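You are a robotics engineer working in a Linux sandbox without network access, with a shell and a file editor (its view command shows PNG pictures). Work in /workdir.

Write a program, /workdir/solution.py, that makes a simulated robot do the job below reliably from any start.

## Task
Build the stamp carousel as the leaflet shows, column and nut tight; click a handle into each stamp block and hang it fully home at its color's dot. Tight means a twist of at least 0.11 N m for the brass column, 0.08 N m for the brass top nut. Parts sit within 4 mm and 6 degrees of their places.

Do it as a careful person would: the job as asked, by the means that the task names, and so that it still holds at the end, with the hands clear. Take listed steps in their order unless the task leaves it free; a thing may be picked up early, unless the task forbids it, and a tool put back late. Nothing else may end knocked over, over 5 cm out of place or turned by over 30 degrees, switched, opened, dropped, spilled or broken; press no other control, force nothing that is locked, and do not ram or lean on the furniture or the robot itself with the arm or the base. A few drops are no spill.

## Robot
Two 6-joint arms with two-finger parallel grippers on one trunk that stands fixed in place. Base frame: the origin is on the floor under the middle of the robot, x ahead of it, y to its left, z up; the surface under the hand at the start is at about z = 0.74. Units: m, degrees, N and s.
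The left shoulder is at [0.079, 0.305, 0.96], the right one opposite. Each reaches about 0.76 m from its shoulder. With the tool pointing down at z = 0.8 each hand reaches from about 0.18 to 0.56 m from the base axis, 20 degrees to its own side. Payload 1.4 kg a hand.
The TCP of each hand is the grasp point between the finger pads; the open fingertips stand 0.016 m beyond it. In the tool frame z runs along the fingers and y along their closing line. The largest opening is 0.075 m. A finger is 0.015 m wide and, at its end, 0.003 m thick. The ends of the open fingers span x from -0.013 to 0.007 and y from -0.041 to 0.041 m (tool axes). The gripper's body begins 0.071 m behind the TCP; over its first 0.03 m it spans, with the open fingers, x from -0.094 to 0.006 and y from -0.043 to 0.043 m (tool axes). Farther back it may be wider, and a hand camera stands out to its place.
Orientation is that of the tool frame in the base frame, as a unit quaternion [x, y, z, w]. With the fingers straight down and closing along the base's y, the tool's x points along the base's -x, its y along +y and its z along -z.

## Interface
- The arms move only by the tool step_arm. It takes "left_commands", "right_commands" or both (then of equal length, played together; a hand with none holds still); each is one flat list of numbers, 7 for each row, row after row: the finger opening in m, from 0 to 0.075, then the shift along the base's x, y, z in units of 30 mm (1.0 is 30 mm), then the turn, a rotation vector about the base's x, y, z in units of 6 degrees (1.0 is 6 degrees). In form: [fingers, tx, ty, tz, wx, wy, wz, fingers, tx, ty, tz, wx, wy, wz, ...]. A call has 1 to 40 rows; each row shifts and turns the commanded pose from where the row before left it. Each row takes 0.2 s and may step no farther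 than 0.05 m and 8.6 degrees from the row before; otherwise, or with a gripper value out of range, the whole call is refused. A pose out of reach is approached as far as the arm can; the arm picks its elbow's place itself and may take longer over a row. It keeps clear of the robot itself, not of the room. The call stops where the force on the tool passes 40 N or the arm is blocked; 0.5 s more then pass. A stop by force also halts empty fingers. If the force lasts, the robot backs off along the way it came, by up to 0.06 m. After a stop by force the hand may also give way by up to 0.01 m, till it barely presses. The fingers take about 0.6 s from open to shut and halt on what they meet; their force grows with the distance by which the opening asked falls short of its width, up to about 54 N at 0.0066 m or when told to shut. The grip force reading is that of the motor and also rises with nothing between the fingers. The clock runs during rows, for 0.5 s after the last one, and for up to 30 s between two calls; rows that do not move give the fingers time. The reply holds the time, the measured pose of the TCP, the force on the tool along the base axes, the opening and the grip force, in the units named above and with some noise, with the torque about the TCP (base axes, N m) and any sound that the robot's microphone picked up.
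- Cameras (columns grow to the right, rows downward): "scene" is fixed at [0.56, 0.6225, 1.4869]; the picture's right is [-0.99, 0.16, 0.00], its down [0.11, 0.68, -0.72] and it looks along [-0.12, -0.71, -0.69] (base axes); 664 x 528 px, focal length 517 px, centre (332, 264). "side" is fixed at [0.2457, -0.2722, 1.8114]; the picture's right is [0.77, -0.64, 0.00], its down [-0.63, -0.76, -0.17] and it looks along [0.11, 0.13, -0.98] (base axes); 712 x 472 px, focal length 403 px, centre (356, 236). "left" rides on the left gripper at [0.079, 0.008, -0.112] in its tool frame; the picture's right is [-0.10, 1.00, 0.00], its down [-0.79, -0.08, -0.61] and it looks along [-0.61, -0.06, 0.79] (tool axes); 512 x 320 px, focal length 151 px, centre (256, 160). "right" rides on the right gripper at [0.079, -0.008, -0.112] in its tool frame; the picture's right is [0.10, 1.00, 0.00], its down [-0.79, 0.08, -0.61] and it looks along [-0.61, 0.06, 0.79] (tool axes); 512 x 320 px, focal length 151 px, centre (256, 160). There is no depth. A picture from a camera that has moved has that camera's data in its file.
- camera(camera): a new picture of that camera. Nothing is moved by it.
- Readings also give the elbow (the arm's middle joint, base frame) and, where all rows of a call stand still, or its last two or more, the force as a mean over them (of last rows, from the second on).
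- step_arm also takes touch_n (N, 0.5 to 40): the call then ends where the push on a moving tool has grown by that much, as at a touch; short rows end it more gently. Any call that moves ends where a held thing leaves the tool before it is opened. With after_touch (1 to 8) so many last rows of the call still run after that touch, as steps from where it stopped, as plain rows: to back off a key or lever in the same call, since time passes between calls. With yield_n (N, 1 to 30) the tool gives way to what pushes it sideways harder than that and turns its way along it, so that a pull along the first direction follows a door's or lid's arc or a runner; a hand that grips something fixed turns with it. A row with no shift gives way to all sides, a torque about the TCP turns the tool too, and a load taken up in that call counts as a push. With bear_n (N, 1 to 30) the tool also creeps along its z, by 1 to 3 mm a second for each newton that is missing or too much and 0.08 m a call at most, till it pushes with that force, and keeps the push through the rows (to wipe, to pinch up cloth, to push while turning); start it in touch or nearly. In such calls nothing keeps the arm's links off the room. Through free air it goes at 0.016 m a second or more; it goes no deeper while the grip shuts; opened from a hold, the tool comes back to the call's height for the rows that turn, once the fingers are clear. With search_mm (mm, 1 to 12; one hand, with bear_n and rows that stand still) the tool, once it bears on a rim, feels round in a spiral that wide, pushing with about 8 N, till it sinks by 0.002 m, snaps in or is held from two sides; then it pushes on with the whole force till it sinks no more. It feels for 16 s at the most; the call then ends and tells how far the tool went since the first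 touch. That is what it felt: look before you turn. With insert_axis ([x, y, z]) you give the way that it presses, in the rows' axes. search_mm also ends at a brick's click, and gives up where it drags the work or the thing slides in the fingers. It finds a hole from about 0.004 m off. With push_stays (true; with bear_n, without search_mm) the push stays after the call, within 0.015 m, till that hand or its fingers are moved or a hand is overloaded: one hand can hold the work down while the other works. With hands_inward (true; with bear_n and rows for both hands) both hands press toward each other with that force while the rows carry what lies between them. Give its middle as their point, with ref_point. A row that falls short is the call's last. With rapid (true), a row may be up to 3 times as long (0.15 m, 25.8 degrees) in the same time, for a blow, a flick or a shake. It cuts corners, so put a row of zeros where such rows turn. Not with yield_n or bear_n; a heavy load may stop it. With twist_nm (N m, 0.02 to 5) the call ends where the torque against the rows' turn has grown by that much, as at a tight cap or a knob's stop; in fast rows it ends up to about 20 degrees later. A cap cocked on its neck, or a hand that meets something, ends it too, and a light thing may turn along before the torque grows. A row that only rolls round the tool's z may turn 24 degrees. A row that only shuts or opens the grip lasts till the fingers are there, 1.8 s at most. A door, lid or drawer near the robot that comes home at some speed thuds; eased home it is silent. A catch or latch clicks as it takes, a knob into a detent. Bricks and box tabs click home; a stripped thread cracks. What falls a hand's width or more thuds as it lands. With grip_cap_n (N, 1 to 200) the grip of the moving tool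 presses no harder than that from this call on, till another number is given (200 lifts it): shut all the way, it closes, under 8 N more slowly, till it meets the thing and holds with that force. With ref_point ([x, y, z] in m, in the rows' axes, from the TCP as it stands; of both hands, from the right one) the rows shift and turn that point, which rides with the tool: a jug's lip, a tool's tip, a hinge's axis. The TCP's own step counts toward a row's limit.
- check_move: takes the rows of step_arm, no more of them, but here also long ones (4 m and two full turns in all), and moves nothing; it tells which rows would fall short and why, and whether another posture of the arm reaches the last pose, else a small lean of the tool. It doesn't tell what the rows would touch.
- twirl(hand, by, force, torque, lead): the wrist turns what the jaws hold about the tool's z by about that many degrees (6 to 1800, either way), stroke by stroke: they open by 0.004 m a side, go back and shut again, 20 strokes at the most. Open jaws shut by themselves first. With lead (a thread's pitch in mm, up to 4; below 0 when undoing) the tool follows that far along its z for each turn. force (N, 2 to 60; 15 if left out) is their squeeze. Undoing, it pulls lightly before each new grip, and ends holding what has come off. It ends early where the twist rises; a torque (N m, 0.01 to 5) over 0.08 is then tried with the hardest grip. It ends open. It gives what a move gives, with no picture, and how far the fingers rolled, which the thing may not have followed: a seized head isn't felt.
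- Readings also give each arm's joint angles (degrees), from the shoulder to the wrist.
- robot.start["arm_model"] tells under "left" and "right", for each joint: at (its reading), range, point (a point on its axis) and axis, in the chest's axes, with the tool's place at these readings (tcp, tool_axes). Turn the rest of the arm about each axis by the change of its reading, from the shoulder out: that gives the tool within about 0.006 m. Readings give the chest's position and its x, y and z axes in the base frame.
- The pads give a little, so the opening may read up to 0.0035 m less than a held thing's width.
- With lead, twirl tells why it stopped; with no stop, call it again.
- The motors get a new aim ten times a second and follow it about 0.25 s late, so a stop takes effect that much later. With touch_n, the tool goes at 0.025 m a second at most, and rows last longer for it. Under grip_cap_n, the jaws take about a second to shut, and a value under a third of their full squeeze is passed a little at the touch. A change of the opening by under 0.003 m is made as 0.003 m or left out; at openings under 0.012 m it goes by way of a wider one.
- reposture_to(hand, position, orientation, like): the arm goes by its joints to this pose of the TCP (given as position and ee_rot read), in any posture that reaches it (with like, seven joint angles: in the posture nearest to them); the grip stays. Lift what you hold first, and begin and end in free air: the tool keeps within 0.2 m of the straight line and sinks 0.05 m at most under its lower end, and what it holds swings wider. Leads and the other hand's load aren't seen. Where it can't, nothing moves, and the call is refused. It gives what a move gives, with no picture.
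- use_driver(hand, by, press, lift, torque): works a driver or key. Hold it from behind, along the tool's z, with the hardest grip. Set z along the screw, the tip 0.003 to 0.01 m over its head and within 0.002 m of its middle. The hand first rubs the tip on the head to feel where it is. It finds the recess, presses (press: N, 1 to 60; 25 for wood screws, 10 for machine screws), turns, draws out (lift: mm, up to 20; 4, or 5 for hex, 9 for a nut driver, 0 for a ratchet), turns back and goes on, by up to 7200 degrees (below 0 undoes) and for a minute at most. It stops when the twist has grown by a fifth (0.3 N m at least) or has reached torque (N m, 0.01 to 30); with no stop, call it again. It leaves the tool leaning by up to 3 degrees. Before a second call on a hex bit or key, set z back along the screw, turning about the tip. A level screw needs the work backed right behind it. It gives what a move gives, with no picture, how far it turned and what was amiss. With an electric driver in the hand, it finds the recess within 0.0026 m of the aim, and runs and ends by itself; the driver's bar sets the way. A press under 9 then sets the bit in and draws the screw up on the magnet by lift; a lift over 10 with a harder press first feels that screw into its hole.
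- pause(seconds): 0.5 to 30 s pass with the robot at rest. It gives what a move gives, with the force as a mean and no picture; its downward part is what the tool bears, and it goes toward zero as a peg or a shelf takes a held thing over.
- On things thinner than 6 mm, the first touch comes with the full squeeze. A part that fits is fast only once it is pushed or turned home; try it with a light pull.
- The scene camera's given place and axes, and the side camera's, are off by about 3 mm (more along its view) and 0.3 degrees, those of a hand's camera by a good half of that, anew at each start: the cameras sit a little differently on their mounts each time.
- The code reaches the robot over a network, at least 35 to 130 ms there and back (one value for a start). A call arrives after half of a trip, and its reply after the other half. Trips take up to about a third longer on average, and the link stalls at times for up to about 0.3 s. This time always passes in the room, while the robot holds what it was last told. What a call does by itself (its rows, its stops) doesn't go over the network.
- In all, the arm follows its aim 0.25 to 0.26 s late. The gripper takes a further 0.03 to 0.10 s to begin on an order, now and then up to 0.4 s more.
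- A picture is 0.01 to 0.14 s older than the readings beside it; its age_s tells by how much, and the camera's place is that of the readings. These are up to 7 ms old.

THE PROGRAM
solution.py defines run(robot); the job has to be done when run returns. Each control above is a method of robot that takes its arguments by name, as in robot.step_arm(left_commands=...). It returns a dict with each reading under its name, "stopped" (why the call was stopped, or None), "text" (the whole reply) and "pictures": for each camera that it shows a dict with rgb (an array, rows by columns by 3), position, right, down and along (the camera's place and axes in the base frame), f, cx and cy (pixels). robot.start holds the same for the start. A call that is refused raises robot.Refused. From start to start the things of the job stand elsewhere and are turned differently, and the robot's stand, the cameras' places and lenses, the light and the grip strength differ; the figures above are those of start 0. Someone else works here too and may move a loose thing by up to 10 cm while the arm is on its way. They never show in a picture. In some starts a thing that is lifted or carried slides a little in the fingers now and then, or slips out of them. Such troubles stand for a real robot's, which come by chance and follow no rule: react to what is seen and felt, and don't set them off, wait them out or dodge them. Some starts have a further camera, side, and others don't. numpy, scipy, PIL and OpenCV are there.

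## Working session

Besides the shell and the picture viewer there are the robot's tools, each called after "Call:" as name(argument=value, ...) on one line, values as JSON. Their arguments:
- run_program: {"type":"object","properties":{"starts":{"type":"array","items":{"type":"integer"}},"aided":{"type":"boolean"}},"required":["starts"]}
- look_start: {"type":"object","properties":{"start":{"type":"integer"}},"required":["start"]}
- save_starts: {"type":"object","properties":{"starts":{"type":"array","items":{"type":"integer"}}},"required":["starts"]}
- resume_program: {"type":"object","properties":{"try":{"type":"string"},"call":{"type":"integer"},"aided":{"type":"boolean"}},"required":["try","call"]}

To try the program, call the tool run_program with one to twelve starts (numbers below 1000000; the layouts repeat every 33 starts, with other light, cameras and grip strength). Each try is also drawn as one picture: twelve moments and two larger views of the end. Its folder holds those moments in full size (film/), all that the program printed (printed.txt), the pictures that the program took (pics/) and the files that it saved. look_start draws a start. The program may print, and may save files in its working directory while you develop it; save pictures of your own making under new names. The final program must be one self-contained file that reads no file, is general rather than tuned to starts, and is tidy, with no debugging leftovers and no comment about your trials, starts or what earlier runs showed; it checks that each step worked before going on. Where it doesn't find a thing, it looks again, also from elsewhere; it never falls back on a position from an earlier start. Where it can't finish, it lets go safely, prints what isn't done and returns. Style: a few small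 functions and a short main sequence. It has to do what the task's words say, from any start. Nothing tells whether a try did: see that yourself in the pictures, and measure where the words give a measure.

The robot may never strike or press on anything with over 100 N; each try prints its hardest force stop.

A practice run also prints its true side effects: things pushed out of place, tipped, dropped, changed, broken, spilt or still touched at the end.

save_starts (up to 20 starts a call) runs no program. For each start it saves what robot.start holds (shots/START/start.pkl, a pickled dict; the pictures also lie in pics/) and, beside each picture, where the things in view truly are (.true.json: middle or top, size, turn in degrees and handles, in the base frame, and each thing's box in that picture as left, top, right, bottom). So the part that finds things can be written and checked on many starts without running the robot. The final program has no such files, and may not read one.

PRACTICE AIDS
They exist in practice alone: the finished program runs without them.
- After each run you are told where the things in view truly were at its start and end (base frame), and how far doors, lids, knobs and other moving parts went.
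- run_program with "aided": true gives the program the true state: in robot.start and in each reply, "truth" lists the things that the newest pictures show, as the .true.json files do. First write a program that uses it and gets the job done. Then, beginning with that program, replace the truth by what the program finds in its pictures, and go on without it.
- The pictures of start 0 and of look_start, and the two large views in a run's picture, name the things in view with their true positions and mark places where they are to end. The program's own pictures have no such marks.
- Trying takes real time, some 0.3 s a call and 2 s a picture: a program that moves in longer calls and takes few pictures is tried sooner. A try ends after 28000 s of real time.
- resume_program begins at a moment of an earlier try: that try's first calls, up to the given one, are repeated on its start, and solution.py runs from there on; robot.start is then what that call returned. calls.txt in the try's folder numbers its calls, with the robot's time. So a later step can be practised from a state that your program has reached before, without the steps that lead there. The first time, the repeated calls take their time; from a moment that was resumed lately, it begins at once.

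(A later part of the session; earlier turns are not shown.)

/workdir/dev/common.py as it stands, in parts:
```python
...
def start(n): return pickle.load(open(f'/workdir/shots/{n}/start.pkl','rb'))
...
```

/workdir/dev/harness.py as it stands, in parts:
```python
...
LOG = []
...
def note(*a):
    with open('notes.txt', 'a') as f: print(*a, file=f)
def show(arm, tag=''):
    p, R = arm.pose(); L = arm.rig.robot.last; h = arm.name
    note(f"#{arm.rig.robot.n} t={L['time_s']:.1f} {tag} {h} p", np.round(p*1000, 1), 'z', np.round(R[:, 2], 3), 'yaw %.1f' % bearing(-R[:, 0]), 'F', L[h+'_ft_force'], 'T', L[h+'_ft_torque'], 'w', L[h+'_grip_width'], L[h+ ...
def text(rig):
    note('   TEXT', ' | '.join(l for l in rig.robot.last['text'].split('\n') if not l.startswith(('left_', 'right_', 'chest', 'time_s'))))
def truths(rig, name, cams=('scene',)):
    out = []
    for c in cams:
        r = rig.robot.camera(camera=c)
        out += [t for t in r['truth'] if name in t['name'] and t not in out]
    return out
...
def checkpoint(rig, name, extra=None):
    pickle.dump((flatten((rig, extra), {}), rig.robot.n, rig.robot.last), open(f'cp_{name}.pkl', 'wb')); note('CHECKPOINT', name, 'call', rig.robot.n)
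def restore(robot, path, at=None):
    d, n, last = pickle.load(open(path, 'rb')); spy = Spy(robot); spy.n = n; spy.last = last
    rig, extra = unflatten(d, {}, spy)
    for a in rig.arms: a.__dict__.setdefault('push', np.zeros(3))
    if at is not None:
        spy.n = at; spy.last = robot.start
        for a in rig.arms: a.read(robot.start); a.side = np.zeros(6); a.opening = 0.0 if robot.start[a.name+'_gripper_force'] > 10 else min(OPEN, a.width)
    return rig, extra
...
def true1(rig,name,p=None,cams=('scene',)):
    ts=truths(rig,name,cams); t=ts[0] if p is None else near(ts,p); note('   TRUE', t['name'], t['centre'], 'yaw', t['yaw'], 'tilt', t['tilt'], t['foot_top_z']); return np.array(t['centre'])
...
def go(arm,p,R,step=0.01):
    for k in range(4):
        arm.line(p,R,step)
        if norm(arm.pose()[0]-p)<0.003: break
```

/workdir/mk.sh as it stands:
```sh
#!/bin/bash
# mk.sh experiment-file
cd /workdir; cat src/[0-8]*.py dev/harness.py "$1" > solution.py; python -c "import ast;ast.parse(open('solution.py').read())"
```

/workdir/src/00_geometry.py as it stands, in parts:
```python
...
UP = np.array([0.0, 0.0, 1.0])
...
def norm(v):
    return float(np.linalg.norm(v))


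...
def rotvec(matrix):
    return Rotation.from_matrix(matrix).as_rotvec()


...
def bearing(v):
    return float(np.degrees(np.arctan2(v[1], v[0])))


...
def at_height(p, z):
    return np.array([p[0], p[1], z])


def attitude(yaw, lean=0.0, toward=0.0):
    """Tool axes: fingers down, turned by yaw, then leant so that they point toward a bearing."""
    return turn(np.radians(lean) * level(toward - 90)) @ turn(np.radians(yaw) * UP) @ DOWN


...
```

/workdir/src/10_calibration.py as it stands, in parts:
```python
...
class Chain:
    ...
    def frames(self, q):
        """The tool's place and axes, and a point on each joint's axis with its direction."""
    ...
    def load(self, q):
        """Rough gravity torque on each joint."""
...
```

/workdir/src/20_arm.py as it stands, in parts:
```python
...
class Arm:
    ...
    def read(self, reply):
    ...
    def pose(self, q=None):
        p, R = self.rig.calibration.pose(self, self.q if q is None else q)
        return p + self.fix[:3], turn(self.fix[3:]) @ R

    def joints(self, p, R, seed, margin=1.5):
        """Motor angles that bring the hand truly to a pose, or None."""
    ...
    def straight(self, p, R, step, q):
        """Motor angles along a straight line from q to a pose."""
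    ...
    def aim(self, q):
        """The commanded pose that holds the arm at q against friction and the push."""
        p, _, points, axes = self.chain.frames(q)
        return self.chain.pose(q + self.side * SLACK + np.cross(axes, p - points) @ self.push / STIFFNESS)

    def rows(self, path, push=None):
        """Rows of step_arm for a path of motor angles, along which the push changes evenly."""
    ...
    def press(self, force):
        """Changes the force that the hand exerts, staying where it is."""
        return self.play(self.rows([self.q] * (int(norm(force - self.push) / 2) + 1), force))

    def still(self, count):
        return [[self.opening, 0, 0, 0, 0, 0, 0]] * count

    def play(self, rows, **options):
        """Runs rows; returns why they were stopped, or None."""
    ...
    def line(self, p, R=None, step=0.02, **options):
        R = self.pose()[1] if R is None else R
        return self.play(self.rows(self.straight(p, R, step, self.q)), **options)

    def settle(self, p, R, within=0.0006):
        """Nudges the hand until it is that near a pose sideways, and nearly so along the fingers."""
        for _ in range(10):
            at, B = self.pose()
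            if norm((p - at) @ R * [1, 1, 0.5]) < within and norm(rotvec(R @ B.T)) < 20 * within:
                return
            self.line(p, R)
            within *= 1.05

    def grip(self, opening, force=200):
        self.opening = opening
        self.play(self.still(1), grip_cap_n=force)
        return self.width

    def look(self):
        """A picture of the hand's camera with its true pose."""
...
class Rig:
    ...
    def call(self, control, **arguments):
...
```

View /workdir/tmp/a.png

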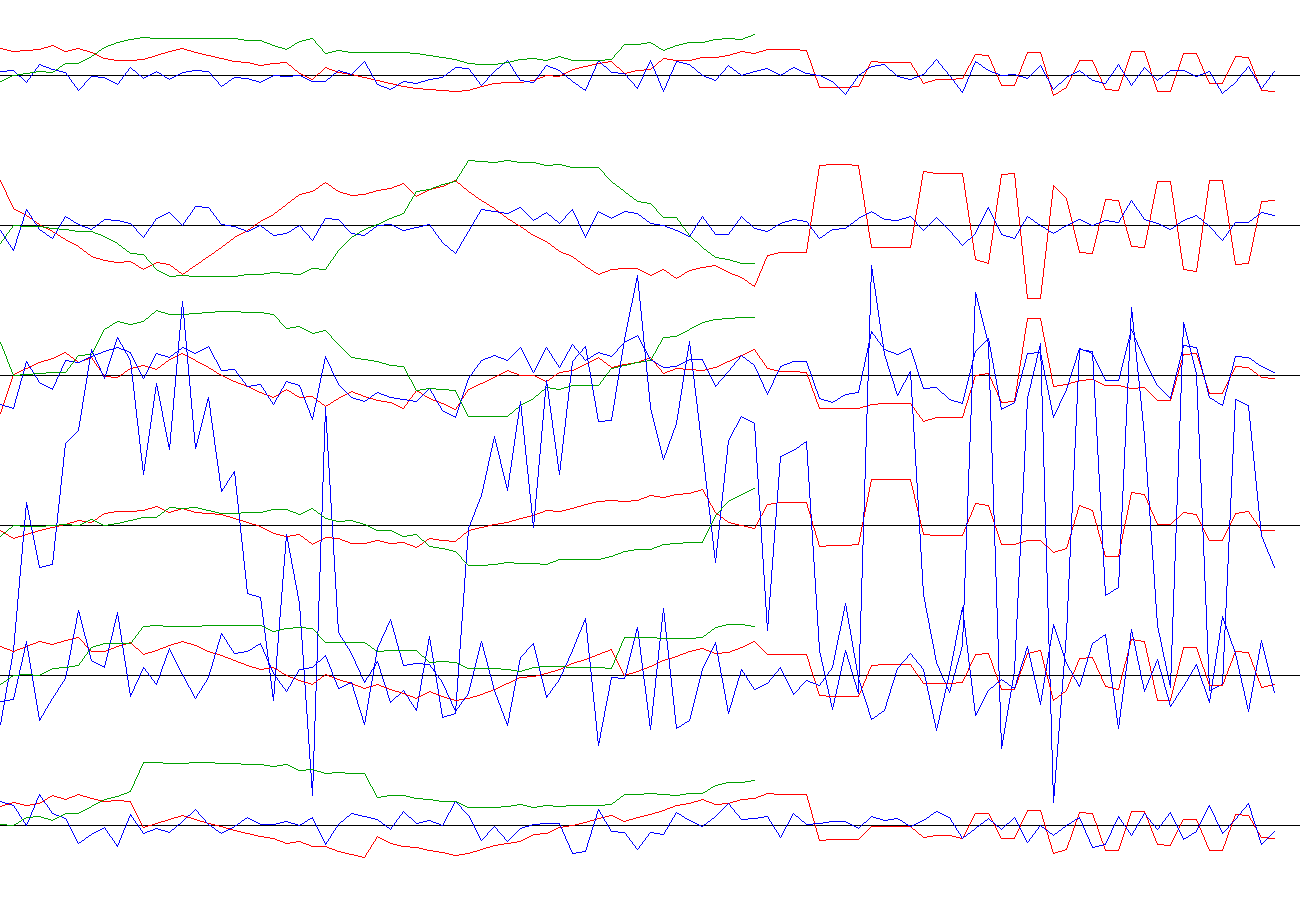

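```bash
cd /workdir; cat > dev/e9.py <<'E'
def nudge(r,p,R,mode):
    at,B=r.pose(); e=p-at
    if mode==0: r.line(p,R)
    elif mode in(1,2): r.play([[r.opening,*(e*(1,2)[mode-1]/0.03),0,0,0]])
    elif mode==3:
        a,_,pts,ax=r.chain.frames(r.q); J=np.cross(ax,a-pts).T; dq=np.zeros(6); dq[3:5]=np.linalg.lstsq(J[:2,3:5],e[:2],rcond=None)[0]; r.play(r.rows([r.q+dq]))
    elif mode==4:
        q=r.straight(p,R,0.1,r.q)[-1]; old=r.side.copy(); rows=r.rows([r.q]); p0,R0=r.aim(r.q)
        r.side=np.clip(old*0.5+(q-r.q)/np.radians(0.2),-0.8,0.8); p1,R1=r.aim(q); r.play([[r.opening,*((p1-p0)/0.03),*(np.degrees(rotvec(R1@R0.T))/6)]])
    elif mode==5:
        a,_,pts,ax=r.chain.frames(r.q); J=np.cross(ax,a-pts).T; dq=np.linalg.pinv(J)@e; r.play(r.rows([r.q+dq]))
def experiment(robot):
    rig,f=restore(robot,'/workdir/runs/013_start0/cp_over.pkl'); r=rig.right; l=rig.left
    p0,R=r.pose(); r.push=UP*2.0; rng=np.random.default_rng(0); res={m:[] for m in range(6)}
    for k in range(42):
        m=k%6; p=p0+[0,0,0.02]+rng.normal(size=3)*[0.008,0.008,0]; r.line(p+UP*0.012,R); r.line(p,R,0.005); es=[norm((r.pose()[0]-p)[:2])]
        for i in range(5): nudge(r,p,R,m); es.append(norm((r.pose()[0]-p)[:2]))
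        res[m].append(es)
    for m in res: note(m,'\n',np.round(np.array(res[m])*1000,1),np.round(np.mean(res[m],0)*1000,2))
    p=p0+[0,-0.001,0]
    for off in ([2.5,0,0],[-2,1,0],[0,3,0],[1,-2.5,0],[3,2,0],[-3,-2,0]):
        q=p+np.array(off)/1000; r.line(q+UP*0.004,R); r.line(q-UP*0.002,R,0.002); r.settle(q-UP*0.002,R,0.0008); note('off',off); show(r,'above')
        r.line(q-UP*0.006,R,0.002); r.press(-UP*0.5); show(r,'press'); z=r.pose()[0][2]-0.002
        t=np.arange(1,37)*2*np.pi/9; path=[r.joints(at_height(q,z)+0.004*a/t[-1]*np.array([np.cos(a),np.sin(a),0]),R,r.q) for a in t]
        for i in range(0,36,9):
            r.play(r.rows(path[i:i+9])); show(r,'spiral')
            if r.pose()[0][2]<0.8715: break
        r.press(UP*2); go(r,r.pose()[0]*[1,1,0]+UP*p[2],R)
E
./mk.sh dev/e9.py
```

```text
(no output)
```

Call:
resume_program(try="013_start0", call=138)

```text
start 0: the program ran to its end; ended at 299 s after 147 calls; force stops 0; side effects: wj carousel column is still touched; picture: runs/015_start0/film.png
truly, at the start (base frame, m): carousel foot middle [0.411, -0.119, 0.755], turned 92.0 degrees; slotted wheel middle [0.576, -0.345, 0.751], turned -180.0 degrees; red stamp block middle [0.566, 0.105, 0.75], turned -48.0 degrees; orange stamp block middle [0.419, 0.223, 0.75], turned -15.0 degrees; yellow stamp block middle [0.485, 0.044, 0.75], turned -45.0 degrees; green stamp block middle [0.326, 0.028, 0.75], turned -67.0 degrees; blue stamp block middle [0.478, 0.119, 0.75], turned -121.0 degrees; purple stamp block middle [0.573, 0.261, 0.75], turned -67.0 degrees; brass column middle [0.581, -0.061, 0.754], turned -106.0 degrees; brass top nut middle [0.39, -0.495, 0.752], turned 110.0 degrees; stamp handle middle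 [0.279, -0.242, 0.752], turned 129.0 degrees; stamp handle middle [0.354, -0.36, 0.774], turned -90.0 degrees; stamp handle middle [0.265, -0.362, 0.752], turned -156.0 degrees; stamp handle middle [0.366, -0.22, 0.752], turned 129.0 degrees; stamp handle middle [0.41, -0.36, 0.774], turned -90.0 degrees; stamp handle middle [0.41, -0.415, 0.774], turned -90.0 degrees
truly, at the end (base frame, m): carousel foot middle [0.437, -0.186, 0.755], turned 93.0 degrees; slotted wheel middle [0.576, -0.345, 0.751], turned -180.0 degrees; red stamp block middle [0.566, 0.105, 0.75], turned -48.0 degrees; orange stamp block middle [0.419, 0.223, 0.75], turned -15.0 degrees; yellow stamp block middle [0.485, 0.044, 0.75], turned -45.0 degrees; green stamp block middle [0.326, 0.028, 0.75], turned -67.0 degrees; blue stamp block middle [0.478, 0.119, 0.75], turned -121.0 degrees; purple stamp block middle [0.573, 0.261, 0.75], turned -67.0 degrees; brass column middle [0.426, -0.197, 0.828], turned 98.0 degrees; brass top nut middle [0.39, -0.495, 0.752], turned 110.0 degrees; stamp handle middle [0.279, -0.242, 0.752], turned 129.0 degrees; stamp handle middle [0.354, -0.36, 0.774], turned -90.0 degrees; stamp handle middle [0.265, -0.362, 0.752], turned -156.0 degrees; stamp handle middle [0.366, -0.22, 0.752], turned 129.0 degrees; stamp handle middle [0.41, -0.36, 0.774], turned -90.0 degrees; stamp handle middle [0.41, -0.415, 0.774], turned -90.0 degrees
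): nudge(r,p,R,m); es.append(norm((r.pose()[0]-p)[:2]))
                       ~~~~~^^^^^^^^^
  File "solution.py", line 591, in nudge
    elif mode in(1,2): r.play([[r.opening,*(e*(1,2)[mode-1]/0.03),0,0,0]])
                       ~~~~~~^^^^^^^^^^^^^^^^^^^^^^^^^^^^^^^^^^^^^^^^^^^^^
  File "solution.py", line 421, in play
    reply = self.rig.call('step_arm', **{self.name + '_commands': commands}, **options)
  File "solution.py", line 466, in call
    raise Trouble(f'{control} was refused: {refusal}')
<run_path>.Trouble: step_arm was refused: row 1 steps farther than a row can; nothing moved
```

```bash
cd /workdir; cat runs/015*/notes.txt | cut -c1-110
```

```text
Traceback (most recent call last):
  File "solution.py", line 464, in call
    reply = getattr(self.robot, control)(**arguments)
  File "solution.py", line 491, in f
    r = getattr(s.r, name)(**k); s.n += 1
Refused: row 1 steps farther than a row can; nothing moved

During handling of the above exception, another exception occurred:

Traceback (most recent call last):
  File "solution.py", line 575, in run
    try: experiment(robot)
         ~~~~~~~~~~^^^^^^^
  File "solution.py", line 604, in experiment
    for i in range(5): nudge(r,p,R,m); es.append(norm((r.pose()[0]-p)[:2]))
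                       ~~~~~^^^^^^^^^
  File "solution.py", line 591, in nudge
    elif mode in(1,2): r.play([[r.opening,*(e*(1,2)[mode-1]/0.03),0,0,0]])
                       ~~~~~~^^^^^^^^^^^^^^^^^^^^^^^^^^^^^^^^^^^^^^^^^^^^^
  File "solution.py", line 421, in play
    reply = self.rig.call('step_arm', **{self.name + '_commands': commands}, **options)
  File "solution.py", line 466, in call
    raise Trouble(f'{control} was refused: {refusal}')
<run_path>.Trouble: step_arm was refused: row 1 steps farther than a row can; nothing moved
```

```bash
cd /workdir/dev; cat > fr7.py <<'E'
from lib import *
np.set_printoptions(formatter={'float':lambda x:'%5.1f'%x})
L=load('015'); s=start(0); h='right'
P=np.array([r[h+'_position'] for n,k,r in L[1:]])*1000; rng=np.random.default_rng(0); p0=np.array(L[0][2][h+'_position'])*1000
for k in range(len(P)//7+1):
    p=p0+[0,0,20]+rng.normal(size=3)*[8,8,0]; e=P[k*7+1:k*7+7]-p; print(k%6,np.linalg.norm(e[:,:2],axis=1),e[:,2])
E
python fr7.py
```

```text
0 [  0.4   0.7   0.9   0.4   0.8   1.1] [  0.4   0.4   0.0  -0.2   0.7  -1.8]
1 [  0.7   0.9   1.1   0.4   0.2   0.3] [ -0.1  -1.1  -1.3   0.0   0.3   0.4]
2 [  2.0   0.1   1.7   3.7   3.8   7.8] [ -3.3   2.9  -0.1  -5.7   9.5 -20.5]
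3 [  0.4   0.3   0.2   0.9   0.7   0.7] [  2.2   0.7   0.6  -0.3  -0.7  -0.8]
4 [  1.4   0.0   1.8   0.4   1.3   1.1] [ -0.6   0.6   1.7  -1.5   0.8   0.4]
5 [  1.3   0.2   0.3   0.4   0.3   0.2] [ -0.7  -0.4  -0.3  -0.4  -0.4  -0.3]
0 [  3.0   1.2   1.6   0.8   0.8   2.6] [ -4.1   2.1  -3.7   1.8  -0.2   0.6]
1 [  2.3   2.0   0.7   0.7   0.8   2.6] [ -3.8  -0.8  -0.8  -0.6  -0.5  -3.3]
2 [  0.3   0.2   0.7   1.5   1.2   0.5] [  0.6  -0.6  -1.1  -0.7   1.1  -1.5]
3 [  0.7   0.8   2.4   1.4   0.7   0.9] [  2.3   1.5  -0.2  -1.1  -0.9  -0.8]
4 [  0.3   0.4   0.3   0.4   1.2   1.5] [  0.5   1.0   0.5   0.3  -1.5  -1.8]
5 [  1.1   0.3   0.5   1.2   1.7   4.3] [ -1.9  -1.7  -1.2  -0.7   2.1  -4.4]
0 [  1.3   0.9   0.4   1.7   1.4   1.0] [  2.5  -0.1  -2.3   0.3   0.0   0.5]
1 [  0.2   1.1   1.3   0.2   0.4   0.8] [ -0.2  -1.5  -2.0  -1.1   0.6   0.7]
2 [  1.3   1.4   1.4   0.6   1.1   3.6] [ -0.4  -0.6   0.1  -2.6  -1.8  -0.6]
3 [  2.5   0.3   0.2   0.3   0.3   0.8] [ -1.3  -1.5  -1.7  -1.8  -1.8  -1.9]
4 [  0.8   0.9   1.1   0.5   0.5   0.8] [  1.5   0.5   0.5  -2.9   1.8   0.5]
5 [  0.9   1.1   2.9   1.7   0.4   1.0] [ -1.2  -0.8   3.2   0.1  -0.7  -0.5]
0 [  0.8   0.9   0.2   1.1   0.8   1.0] [  1.7   0.6  -2.2  -0.7   2.2   1.4]
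1 [  1.9   2.6   1.9   1.4   1.6   1.5] [ -3.4  -2.5   0.8  -0.6  -3.0  -0.6]
2 [  2.9   4.0   6.0   8.0   8.6] [ -0.7   5.9 -13.2  21.7 -24.4]
```

```bash
cd /workdir; python - <<'E'
s=open('src/20_arm.py').read()
a=s.index("    def settle"); b=s.index("    def grip")
s=s[:a]+'''    def settle(self, p, R, within=0.0006, axis=UP):
        """Nudges the hand until it is that near a pose across an axis, and within 2 mm along it."""
        for count in range(12):
            at, B = self.pose()
            along = (p - at) @ axis
            across = p - at - along * axis
            if abs(along) > 0.002 or norm(across) > 0.003 or norm(rotvec(R @ B.T)) > np.radians(1.2):
                self.line(p, R)
            elif norm(across) > within * (1 + count / 15):
                tcp, _, points, axes = self.chain.frames(self.q)
                wrist = np.cross(axes, tcp - points)[3:5]        # the wrist's joints stick least
                step = np.linalg.lstsq((wrist - np.outer(wrist @ axis, axis)).T, across, rcond=0.3)[0]
                self.play(self.rows([self.q + np.r_[0, 0, 0, step, 0]]))
            else:
                return

'''+s[b:]
open('src/20_arm.py','w').write(s)
E
cat > dev/e10.py <<'E'
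def experiment(robot):
    rig,f=restore(robot,'/workdir/runs/013_start0/cp_over.pkl'); r=rig.right; l=rig.left
    p,R=r.pose(); r.push=UP*2.0; q=p+[0,-0.001,-0.001]
    for k in range(3):
        r.line(q+UP*0.003,R); r.line(q,R,0.002); r.settle(q,R); show(r,'above'); r.line(q-UP*0.008,R,0.002); r.press(-UP*1); show(r,'press'); true1(rig,'column')
        if r.pose()[0][2]<0.871: break
        r.press(UP*2)
    r.press(UP*0); show(r,'rest'); r.look(); checkpoint(rig,'seated',f)
    for k in range(4):
        rig.call('twirl',hand='right',by=720,lead=1.25,torque=0.16); show(r,'twirl'); text(rig); true1(rig,'column'); true1(rig,'foot'); r.look()
        if rig.robot.last['stopped']: break
    checkpoint(rig,'tight',f)
E
./mk.sh dev/e10.py
```

```text
(no output)
```

Call:
resume_program(try="013_start0", call=138, aided=true)

```text
start 0: the program ran to its end; ended at 470 s after 23 calls; force stops 0; side effects: none; picture: runs/016_start0/film.png
truly, at the start (base frame, m): carousel foot middle [0.411, -0.119, 0.755], turned 92.0 degrees; slotted wheel middle [0.576, -0.345, 0.751], turned -180.0 degrees; red stamp block middle [0.566, 0.105, 0.75], turned -48.0 degrees; orange stamp block middle [0.419, 0.223, 0.75], turned -15.0 degrees; yellow stamp block middle [0.485, 0.044, 0.75], turned -45.0 degrees; green stamp block middle [0.326, 0.028, 0.75], turned -67.0 degrees; blue stamp block middle [0.478, 0.119, 0.75], turned -121.0 degrees; purple stamp block middle [0.573, 0.261, 0.75], turned -67.0 degrees; brass column middle [0.581, -0.061, 0.754], turned -106.0 degrees; brass top nut middle [0.39, -0.495, 0.752], turned 110.0 degrees; stamp handle middle [0.279, -0.242, 0.752], turned 129.0 degrees; stamp handle middle [0.354, -0.36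, 0.774], turned -90.0 degrees; stamp handle middle [0.265, -0.362, 0.752], turned -156.0 degrees; stamp handle middle [0.366, -0.22, 0.752], turned 129.0 degrees; stamp handle middle [0.41, -0.36, 0.774], turned -90.0 degrees; stamp handle middle [0.41, -0.415, 0.774], turned -90.0 degrees
truly, at the end (base frame, m): carousel foot middle [0.437, -0.186, 0.755], turned 92.0 degrees; slotted wheel middle [0.576, -0.345, 0.751], turned -180.0 degrees; red stamp block middle [0.566, 0.105, 0.75], turned -48.0 degrees; orange stamp block middle [0.419, 0.223, 0.75], turned -15.0 degrees; yellow stamp block middle [0.485, 0.044, 0.75], turned -45.0 degrees; green stamp block middle [0.326, 0.028, 0.75], turned -67.0 degrees; blue stamp block middle [0.478, 0.119, 0.75], turned -121.0 degrees; purple stamp block middle [0.573, 0.261, 0.75], turned -67.0 degrees; brass column middle [0.437, -0.186, 0.819], turned 103.0 degrees; brass top nut middle [0.39, -0.495, 0.752], turned 110.0 degrees; stamp handle middle [0.279, -0.242, 0.752], turned 129.0 degrees; stamp handle middle [0.354, -0.36, 0.774], turned -90.0 degrees; stamp handle middle [0.265, -0.362, 0.752], turned -156.0 degrees; stamp handle middle [0.366, -0.22, 0.752], turned 129.0 degrees; stamp handle middle [0.41, -0.36, 0.774], turned -90.0 degrees; stamp handle middle [0.41, -0.415, 0.774], turned -90.0 degrees
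```

```bash
cd /workdir; cat runs/016*/notes.txt | cut -c1-240
```

```text
#140 t=178.2 above right p [ 437.3 -190.   877.5] z [ 0.004  0.002 -1.   ] yaw 19.9 F [2.4, -0.5, -1.6] T [-0.03, 0.01, -0.02] w 0.0079 54.4 stop None
#142 t=180.5 press right p [ 437.  -190.6  869. ] z [ 0.005 -0.    -1.   ] yaw 19.9 F [0.8, 1.0, 3.7] T [-0.1, 0.06, 0.02] w 0.0079 54.1 stop None
   TRUE brass column [0.437, -0.186, 0.824] yaw 103.0 tilt 0 [0.765, 0.882]
#144 t=181.3 rest right p [ 436.9 -190.4  869.2] z [ 0.005 -0.    -1.   ] yaw 20.0 F [1.6, 0.3, 2.2] T [-0.06, 0.05, 0.02] w 0.0079 53.9 stop None
CHECKPOINT seated call 145
#146 t=246.9 twirl right p [ 433.3 -189.2  856.9] z [ 0.004 -0.007 -1.   ] yaw -77.8 F [0.6, 0.6, 0.2] T [0.01, -0.02, 0.0] w 0.0744 0.1 stop None
   TEXT fingers rolled: 357.0 | strokes: 4
   TRUE brass column [0.437, -0.186, 0.822] yaw 107.0 tilt 0 [0.764, 0.881]
   TRUE carousel foot [0.437, -0.186, 0.755] yaw 93.0 tilt 0 [0.74, 0.77]
#150 t=311.4 twirl right p [ 431.7 -193.2  848.7] z [ 0.011 -0.018 -1.   ] yaw -77.2 F [0.9, 0.5, 0.6] T [0.0, 0.04, -0.02] w 0.0749 0.0 stop None
   TEXT fingers rolled: 540.0 | strokes: 4
   TRUE brass column [0.437, -0.186, 0.821] yaw -66.0 tilt 0 [0.762, 0.879]
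   TRUE carousel foot [0.437, -0.186, 0.755] yaw 93.0 tilt 0 [0.74, 0.77]
#154 t=394.8 twirl right p [ 434.3 -190.4  855.7] z [ 0.013 -0.025 -1.   ] yaw -74.3 F [1.0, -0.4, 1.0] T [-0.02, 0.03, 0.02] w 0.0749 0.0 stop None
   TEXT fingers rolled: 365.0 | strokes: 4
   TRUE brass column [0.437, -0.186, 0.819] yaw -64.0 tilt 0 [0.761, 0.878]
   TRUE carousel foot [0.437, -0.186, 0.755] yaw 93.0 tilt 0 [0.74, 0.77]
#158 t=470.0 twirl right p [ 433.8 -188.7  856.7] z [ 0.02  -0.041 -0.999] yaw -65.2 F [-0.2, -0.4, -0.3] T [-0.03, -0.03, 0.03] w 0.0749 0.1 stop the twist at the wrist rose to the torque asked for
   TEXT fingers rolled: 182.0 | strokes: 4 | stopped: the twist at the wrist rose to the torque asked for
   TRUE brass column [0.437, -0.186, 0.819] yaw 103.0 tilt 0 [0.76, 0.877]
   TRUE carousel foot [0.437, -0.186, 0.755] yaw 92.0 tilt 0 [0.74, 0.77]
CHECKPOINT tight call 161
```

```bash
cd /workdir; cat > dev/e11.py <<'E'
def roll(r,p,y0,y1,step,dz=0,**k):
    n=int(abs(y1-y0)/step)+1; q=r.q; path=[]
    for s in np.arange(1,n+1)/n: q=r.joints(p+UP*dz*s,attitude(y0+(y1-y0)*s),q,0); path.append(q)
    return r.play(r.rows(path),**k)
def experiment(robot):
    rig,f=restore(robot,'/workdir/runs/016_start0/cp_seated.pkl'); r=rig.right; l=rig.left
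    p,R=r.pose(); r.grip(0.022); r.push=np.zeros(3); y=bearing(-R[:,0]); hi,lo=125,-85; p=p+[0,0.0005,-0.001]
    for k in range(9):
        roll(r,p,y,hi,7); r.settle(p,attitude(hi),0.001); show(r,'back'); r.grip(0,30); p=at_height(r.pose()[0],p[2]); show(r,'grip')
        s=roll(r,p,hi,lo if k<6 else 0,7,-0.0007,twist_nm=0.15); p[2]-=0.0007; show(r,'turned'); true1(rig,'column'); y=bearing(-r.pose()[1][:,0])
        if k==6: break
        r.grip(0.022)
    r.grip(0,200)
    for k in range(30):
        r.play([[0,0,0,0,0,0,-0.5]]+r.still(3)); show(r,'3 deg'); ts=truths(rig,''); note('    ',[(t['name'],t['yaw']) for t in ts if 'foot' in t['name'] or 'column' in t['name']]); 
        if 'heard' in LOG[-2][2]['text']: text(rig)
    r.grip(0.03); show(r,'open'); true1(rig,'column'); true1(rig,'foot'); r.side[:]=0; go(r,at_height(p,0.9),r.pose()[1]); checkpoint(rig,'tight',f)
E
./mk.sh dev/e11.py
```

```text
(no output)
```

Call:
resume_program(try="016_start0", call=145, aided=true)

```text
start 0: the program ran to its end; ended at 366 s after 151 calls; force stops 0; side effects: none; picture: runs/017_start0/film.png
truly, at the start (base frame, m): carousel foot middle [0.411, -0.119, 0.755], turned 92.0 degrees; slotted wheel middle [0.576, -0.345, 0.751], turned -180.0 degrees; red stamp block middle [0.566, 0.105, 0.75], turned -48.0 degrees; orange stamp block middle [0.419, 0.223, 0.75], turned -15.0 degrees; yellow stamp block middle [0.485, 0.044, 0.75], turned -45.0 degrees; green stamp block middle [0.326, 0.028, 0.75], turned -67.0 degrees; blue stamp block middle [0.478, 0.119, 0.75], turned -121.0 degrees; purple stamp block middle [0.573, 0.261, 0.75], turned -67.0 degrees; brass column middle [0.581, -0.061, 0.754], turned -106.0 degrees; brass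 top nut middle [0.39, -0.495, 0.752], turned 110.0 degrees; stamp handle middle [0.279, -0.242, 0.752], turned 129.0 degrees; stamp handle middle [0.354, -0.36, 0.774], turned -90.0 degrees; stamp handle middle [0.265, -0.362, 0.752], turned -156.0 degrees; stamp handle middle [0.366, -0.22, 0.752], turned 129.0 degrees; stamp handle middle [0.41, -0.36, 0.774], turned -90.0 degrees; stamp handle middle [0.41, -0.415, 0.774], turned -90.0 degrees
truly, at the end (base frame, m): carousel foot middle [0.44, -0.187, 0.755], turned 76.0 degrees; slotted wheel middle [0.576, -0.345, 0.751], turned -180.0 degrees; red stamp block middle [0.566, 0.105, 0.75], turned -48.0 degrees; orange stamp block middle [0.419, 0.223, 0.75], turned -15.0 degrees; yellow stamp block middle [0.485, 0.044, 0.75], turned -45.0 degrees; green stamp block middle [0.326, 0.028, 0.75], turned -67.0 degrees; blue stamp block middle [0.478, 0.119, 0.75], turned -121.0 degrees; purple stamp block middle [0.573, 0.261, 0.75], turned -67.0 degrees; brass column middle [0.44, -0.187, 0.821], turned 61.0 degrees; brass top nut middle [0.39, -0.495, 0.752], turned 110.0 degrees; stamp handle middle [0.279, -0.242, 0.752], turned 129.0 degrees; stamp handle middle [0.354, -0.36, 0.774], turned -90.0 degrees; stamp handle middle [0.265, -0.362, 0.752], turned -156.0 degrees; stamp handle middle [0.366, -0.22, 0.752], turned 129.0 degrees; stamp handle middle [0.41, -0.36, 0.774], turned -90.0 degrees; stamp handle middle [0.41, -0.415, 0.774], turned -90.0 degrees
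```

```bash
cd /workdir; cat runs/017*/notes.txt | cut -c1-190 | sed 's/right p//; s/stop None//'
```

```text
#147 t=185.9 back  [ 436.7 -189.4  869.9] z [ 0.    -0.005 -1.   ] yaw 124.9 F [2.2, 1.7, -0.1] T [0.05, 0.06, 0.0] w 0.0221 0.1 
#148 t=187.3 grip  [ 435.4 -190.4  869.9] z [-0.002 -0.006 -1.   ] yaw 125.0 F [1.1, 0.9, -0.4] T [0.03, -0.03, -0.01] w 0.0082 39.0 
#149 t=194.6 turned  [ 434.2 -189.1  868.7] z [-0.012 -0.003 -1.   ] yaw -84.7 F [0.9, 0.2, 1.4] T [0.0, -0.21, 0.04] w 0.0084 38.8 
   TRUE brass column [0.437, -0.186, 0.823] yaw -100.0 tilt 0 [0.764, 0.881]
#155 t=204.4 back  [ 434.9 -190.9  868.9] z [ 0.006 -0.007 -1.   ] yaw 125.5 F [1.2, 0.7, 2.7] T [0.0, 0.02, 0.01] w 0.0223 0.3 
#156 t=205.8 grip  [ 435.8 -191.1  868.9] z [ 0.009 -0.005 -1.   ] yaw 125.6 F [0.4, -0.4, 2.5] T [-0.06, 0.01, -0.03] w 0.0084 37.2 
#157 t=215.9 turned  [ 433.9 -189.2  867.8] z [ 0.012  0.015 -1.   ] yaw -85.3 F [1.0, 1.7, 1.3] T [-0.1, 0.14, 0.05] w 0.0084 37.6 
   TRUE brass column [0.437, -0.186, 0.822] yaw 67.0 tilt 0 [0.764, 0.881]
#161 t=224.3 back  [ 436.1 -191.2  867.9] z [ 0.001  0.009 -1.   ] yaw 124.9 F [-2.3, -0.2, 2.1] T [0.05, 0.0, -0.01] w 0.0223 0.3 
#162 t=225.7 grip  [ 436.5 -192.9  867.8] z [-0.002 -0.    -1.   ] yaw 124.9 F [-1.6, -0.2, 3.0] T [0.01, 0.09, 0.0] w 0.0084 34.2 
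#163 t=232.5 turned  [ 433.8 -188.4  867.1] z [ 0.023  0.022 -0.999] yaw -84.5 F [2.6, 1.8, 3.9] T [-0.18, 0.25, 0.05] w 0.0086 35.3 
   TRUE brass column [0.437, -0.186, 0.822] yaw -113.0 tilt 0 [0.763, 0.88]
#178 t=249.4 back  [ 440.7 -191.8  866.7] z [ 0.018  0.002 -1.   ] yaw 124.9 F [-4.7, 19.0, 20.6] T [0.32, 0.28, -0.12] w 0.0209 0.1 
#179 t=250.7 grip  [ 432.8 -195.6  865. ] z [-0.014 -0.017 -1.   ] yaw 125.1 F [-7.1, 18.1, 22.0] T [0.29, -0.01, 0.03] w 0.0 41.1 
#180 t=253.0 turned  [ 399.8 -277.5  846.2] z [-0.322 -0.176 -0.93 ] yaw 94.2 F [1.7, 1.2, 0.6] T [-0.01, 0.01, -0.04] w 0.0 41.6 stop stopped in row 5 (right hand): the torque grew b
   TRUE brass column [0.445, -0.189, 0.822] yaw -68.0 tilt 0 [0.763, 0.88]
#192 t=263.1 back  [ 431.5 -196.3  864.9] z [-0.002 -0.003 -1.   ] yaw 124.6 F [-4.2, -4.3, -2.6] T [-0.07, 0.05, 0.05] w 0.0216 0.2 
#193 t=264.4 grip  [ 432.5 -195.4  863.6] z [ 0.004  0.006 -1.   ] yaw 124.4 F [-1.9, -3.0, -2.1] T [-0.03, -0.01, 0.04] w 0.0 25.6 
#194 t=272.9 turned  [ 465.2 -171.6  880. ] z [-0.163 -0.02  -0.987] yaw -81.9 F [3.6, 0.7, -0.4] T [0.0, -0.03, 0.01] w 0.0 25.3 
   TRUE brass column [0.441, -0.184, 0.822] yaw -81.0 tilt 0 [0.763, 0.88]
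#209 t=290.5 back  [ 422.5 -201.   866.9] z [-0.034 -0.018 -0.999] yaw 124.6 F [-10.7, -2.9, 13.6] T [0.08, -0.15, 0.09] w 0.0211 0.0 
#210 t=291.7 grip  [ 431.6 -195.7  866.4] z [ 0.001  0.005 -1.   ] yaw 124.9 F [-9.1, -2.0, 10.9] T [0.08, -0.27, 0.03] w 0.001 0.1 
#211 t=298.5 turned  [ 469.9 -175.3  850.6] z [-0.164 -0.015 -0.986] yaw -82.3 F [2.8, 0.7, 0.1] T [0.02, 0.05, 0.01] w 0.0 41.8 
   TRUE brass column [0.442, -0.184, 0.821] yaw 174.0 tilt 0 [0.763, 0.88]
#226 t=315.4 back  [ 433.1 -194.6  866.1] z [ 0.007  0.002 -1.   ] yaw 125.4 F [3.2, 0.0, 5.3] T [0.04, -0.06, -0.06] w 0.0223 1.3 
#227 t=316.4 grip  [ 435.1 -193.5  866.1] z [ 0.013  0.004 -1.   ] yaw 125.5 F [4.3, 0.6, 3.5] T [-0.15, 0.22, -0.05] w 0.0168 26.6 
#228 t=318.1 turned  [ 439.8 -192.1  867.6] z [ 0.022  0.036 -0.999] yaw 105.9 F [2.2, -0.3, -0.4] T [-0.24, 0.4, 0.02] w 0.0084 37.1 stop stopped in row 4 (right hand): the held thin
   TRUE brass column [0.441, -0.184, 0.821] yaw 154.0 tilt 0 [0.763, 0.88]
#231 t=320.2 3 deg  [ 439.3 -192.3  867.8] z [ 0.026  0.037 -0.999] yaw 103.8 F [3.0, -0.3, 0.8] T [-0.16, 0.49, 0.05] w 0.0084 37.4 
     [('carousel foot', 79.0), ('brass column', 152.0)]
#233 t=321.6 3 deg  [ 439.4 -192.7  867.9] z [ 0.029  0.038 -0.999] yaw 100.6 F [0.9, 0.2, -0.5] T [-0.19, 0.47, 0.03] w 0.0084 37.8 
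     [('carousel foot', 79.0), ('brass column', 149.0)]
#235 t=323.1 3 deg  [ 439.1 -192.9  868. ] z [ 0.031  0.037 -0.999] yaw 97.5 F [1.3, 0.4, -0.3] T [-0.14, 0.44, 0.03] w 0.0084 37.4 
     [('carousel foot', 79.0), ('brass column', 146.0)]
#237 t=324.5 3 deg  [ 438.4 -192.8  867.8] z [ 0.036  0.036 -0.999] yaw 94.4 F [-0.3, -0.5, -0.1] T [-0.12, 0.42, 0.01] w 0.0084 38.0 
     [('carousel foot', 79.0), ('brass column', 143.0)]
#239 t=325.9 3 deg  [ 438.  -192.8  867.9] z [ 0.041  0.035 -0.999] yaw 91.5 F [0.9, -0.6, -0.7] T [-0.06, 0.47, 0.05] w 0.0084 37.2 
     [('carousel foot', 79.0), ('brass column', 140.0)]
#241 t=327.3 3 deg  [ 437.5 -193.   868.3] z [ 0.044  0.033 -0.998] yaw 88.5 F [-0.1, -1.0, -0.4] T [-0.1, 0.48, 0.02] w 0.0084 37.9 
     [('carousel foot', 79.0), ('brass column', 137.0)]
#243 t=328.7 3 deg  [ 437.3 -192.8  868.3] z [ 0.044  0.033 -0.998] yaw 85.7 F [-0.3, -0.8, -0.6] T [-0.07, 0.46, 0.04] w 0.0084 37.7 
     [('carousel foot', 79.0), ('brass column', 134.0)]
#245 t=330.1 3 deg  [ 437.4 -193.1  868.2] z [ 0.043  0.033 -0.999] yaw 82.6 F [1.2, 0.8, 0.1] T [-0.07, 0.48, 0.04] w 0.0084 37.2 
     [('carousel foot', 79.0), ('brass column', 131.0)]
#247 t=331.5 3 deg  [ 437.3 -193.4  868.2] z [ 0.048  0.032 -0.998] yaw 79.8 F [1.7, 0.4, 0.3] T [-0.06, 0.58, 0.0] w 0.0084 37.8 
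     [('carousel foot', 79.0), ('brass column', 128.0)]
#249 t=333.0 3 deg  [ 437.1 -193.8  868.2] z [ 0.051  0.032 -0.998] yaw 76.6 F [1.7, 0.4, 1.4] T [-0.08, 0.56, 0.01] w 0.0086 37.5 
     [('carousel foot', 78.0), ('brass column', 124.0)]
#251 t=334.4 3 deg  [ 437.  -193.6  868.1] z [ 0.052  0.028 -0.998] yaw 73.5 F [0.8, 0.5, 1.4] T [-0.01, 0.57, -0.01] w 0.0086 38.0 
     [('carousel foot', 78.0), ('brass column', 121.0)]
#253 t=335.8 3 deg  [ 436.3 -193.4  868.1] z [ 0.057  0.028 -0.998] yaw 70.4 F [-0.5, -1.5, 0.6] T [-0.02, 0.54, 0.01] w 0.0084 37.3 
     [('carousel foot', 78.0), ('brass column', 118.0)]
#255 t=337.2 3 deg  [ 436.2 -193.4  868.1] z [ 0.059  0.026 -0.998] yaw 67.3 F [-0.6, -0.4, 0.5] T [0.06, 0.49, 0.06] w 0.0084 37.2 
     [('carousel foot', 78.0), ('brass column', 115.0)]
#257 t=338.6 3 deg  [ 435.8 -193.2  868.2] z [ 0.061  0.023 -0.998] yaw 64.4 F [-1.1, -0.8, 0.0] T [0.12, 0.53, 0.04] w 0.0084 37.1 
     [('carousel foot', 78.0), ('brass column', 112.0)]
#259 t=340.0 3 deg  [ 435.3 -193.1  868.5] z [ 0.063  0.022 -0.998] yaw 61.5 F [0.0, -1.1, 0.4] T [0.1, 0.57, 0.03] w 0.0084 37.8 
     [('carousel foot', 78.0), ('brass column', 109.0)]
#261 t=341.4 3 deg  [ 435.5 -193.2  868.2] z [ 0.061  0.021 -0.998] yaw 58.5 F [0.2, -1.0, 0.0] T [0.08, 0.53, 0.01] w 0.0084 37.4 
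     [('carousel foot', 78.0), ('brass column', 106.0)]
#263 t=342.9 3 deg  [ 435.5 -193.1  868.2] z [ 0.063  0.017 -0.998] yaw 55.5 F [1.4, -0.9, 0.4] T [0.12, 0.52, 0.02] w 0.0084 37.5 
     [('carousel foot', 78.0), ('brass column', 103.0)]
#265 t=344.3 3 deg  [ 435.5 -193.   868.1] z [ 0.065  0.014 -0.998] yaw 52.3 F [1.1, -0.9, 1.0] T [0.13, 0.57, 0.0] w 0.0086 36.9 
     [('carousel foot', 78.0), ('brass column', 99.0)]
#267 t=345.7 3 deg  [ 435.  -193.   868.2] z [ 0.068  0.012 -0.998] yaw 49.6 F [0.7, -0.5, 0.5] T [0.18, 0.57, 0.04] w 0.0084 37.7 
     [('carousel foot', 77.0), ('brass column', 97.0)]
#269 t=347.1 3 deg  [ 434.8 -193.3  868.1] z [ 0.069  0.011 -0.998] yaw 46.3 F [1.1, -0.2, 1.1] T [0.21, 0.55, 0.05] w 0.0084 37.9 
     [('carousel foot', 77.0), ('brass column', 93.0)]
#271 t=348.5 3 deg  [ 434.3 -193.4  868.1] z [ 0.072  0.008 -0.997] yaw 43.4 F [1.9, -1.3, 1.6] T [0.23, 0.5, 0.09] w 0.0084 37.5 
     [('carousel foot', 77.0), ('brass column', 90.0)]
#273 t=349.9 3 deg  [ 434.4 -193.6  867.9] z [ 0.071  0.009 -0.997] yaw 40.3 F [1.0, -1.2, 0.9] T [0.23, 0.5, 0.02] w 0.0084 38.0 
     [('carousel foot', 77.0), ('brass column', 87.0)]
#275 t=351.4 3 deg  [ 433.6 -192.6  867.8] z [ 0.073  0.005 -0.997] yaw 37.3 F [-0.6, -1.3, -0.1] T [0.32, 0.47, 0.03] w 0.0084 37.4 
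     [('carousel foot', 77.0), ('brass column', 84.0)]
#277 t=352.8 3 deg  [ 433.6 -192.9  867.8] z [ 0.075  0.004 -0.997] yaw 34.3 F [0.6, -1.2, 0.1] T [0.3, 0.48, 0.04] w 0.0084 37.3 
     [('carousel foot', 77.0), ('brass column', 81.0)]
#279 t=354.2 3 deg  [ 433.4 -192.9  867.8] z [ 0.076  0.001 -0.997] yaw 31.4 F [-1.3, -0.3, -0.7] T [0.28, 0.43, 0.03] w 0.0084 37.1 
     [('carousel foot', 76.0), ('brass column', 78.0)]
#281 t=355.6 3 deg  [ 433.4 -192.9  867.7] z [ 0.078  0.001 -0.997] yaw 28.4 F [0.5, -1.4, -0.7] T [0.28, 0.46, 0.0] w 0.0084 37.3 
     [('carousel foot', 76.0), ('brass column', 75.0)]
#283 t=357.0 3 deg  [ 433.3 -192.9  867.6] z [ 0.078 -0.002 -0.997] yaw 25.2 F [1.5, -0.1, 0.0] T [0.3, 0.47, 0.0] w 0.0084 37.2 
     [('carousel foot', 76.0), ('brass column', 71.0)]
#285 t=358.5 3 deg  [ 433.  -192.4  867.5] z [ 0.078 -0.006 -0.997] yaw 22.3 F [-1.3, -0.2, -0.6] T [0.36, 0.42, 0.02] w 0.0084 36.9 
     [('carousel foot', 76.0), ('brass column', 68.0)]
#287 t=359.9 3 deg  [ 433.2 -192.7  867.4] z [ 0.077 -0.009 -0.997] yaw 19.3 F [-1.2, -0.6, 0.6] T [0.39, 0.39, 0.03] w 0.0084 37.3 
     [('carousel foot', 76.0), ('brass column', 65.0)]
#289 t=361.3 3 deg  [ 433.2 -192.2  867.2] z [ 0.078 -0.012 -0.997] yaw 16.2 F [1.0, 0.4, 0.0] T [0.4, 0.39, 0.02] w 0.0084 37.0 
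     [('carousel foot', 76.0), ('brass column', 62.0)]
#291 t=362.7 open  [ 434.3 -195.7  867.8] z [ 0.083 -0.029 -0.996] yaw 15.9 F [-0.8, 0.5, 0.3] T [0.0, 0.03, 0.02] w 0.0305 0.0 
   TRUE brass column [0.44, -0.187, 0.821] yaw 61.0 tilt 0 [0.763, 0.88]
   TRUE carousel foot [0.44, -0.187, 0.755] yaw 76.0 tilt 0 [0.74, 0.77]
CHECKPOINT tight call 296
```

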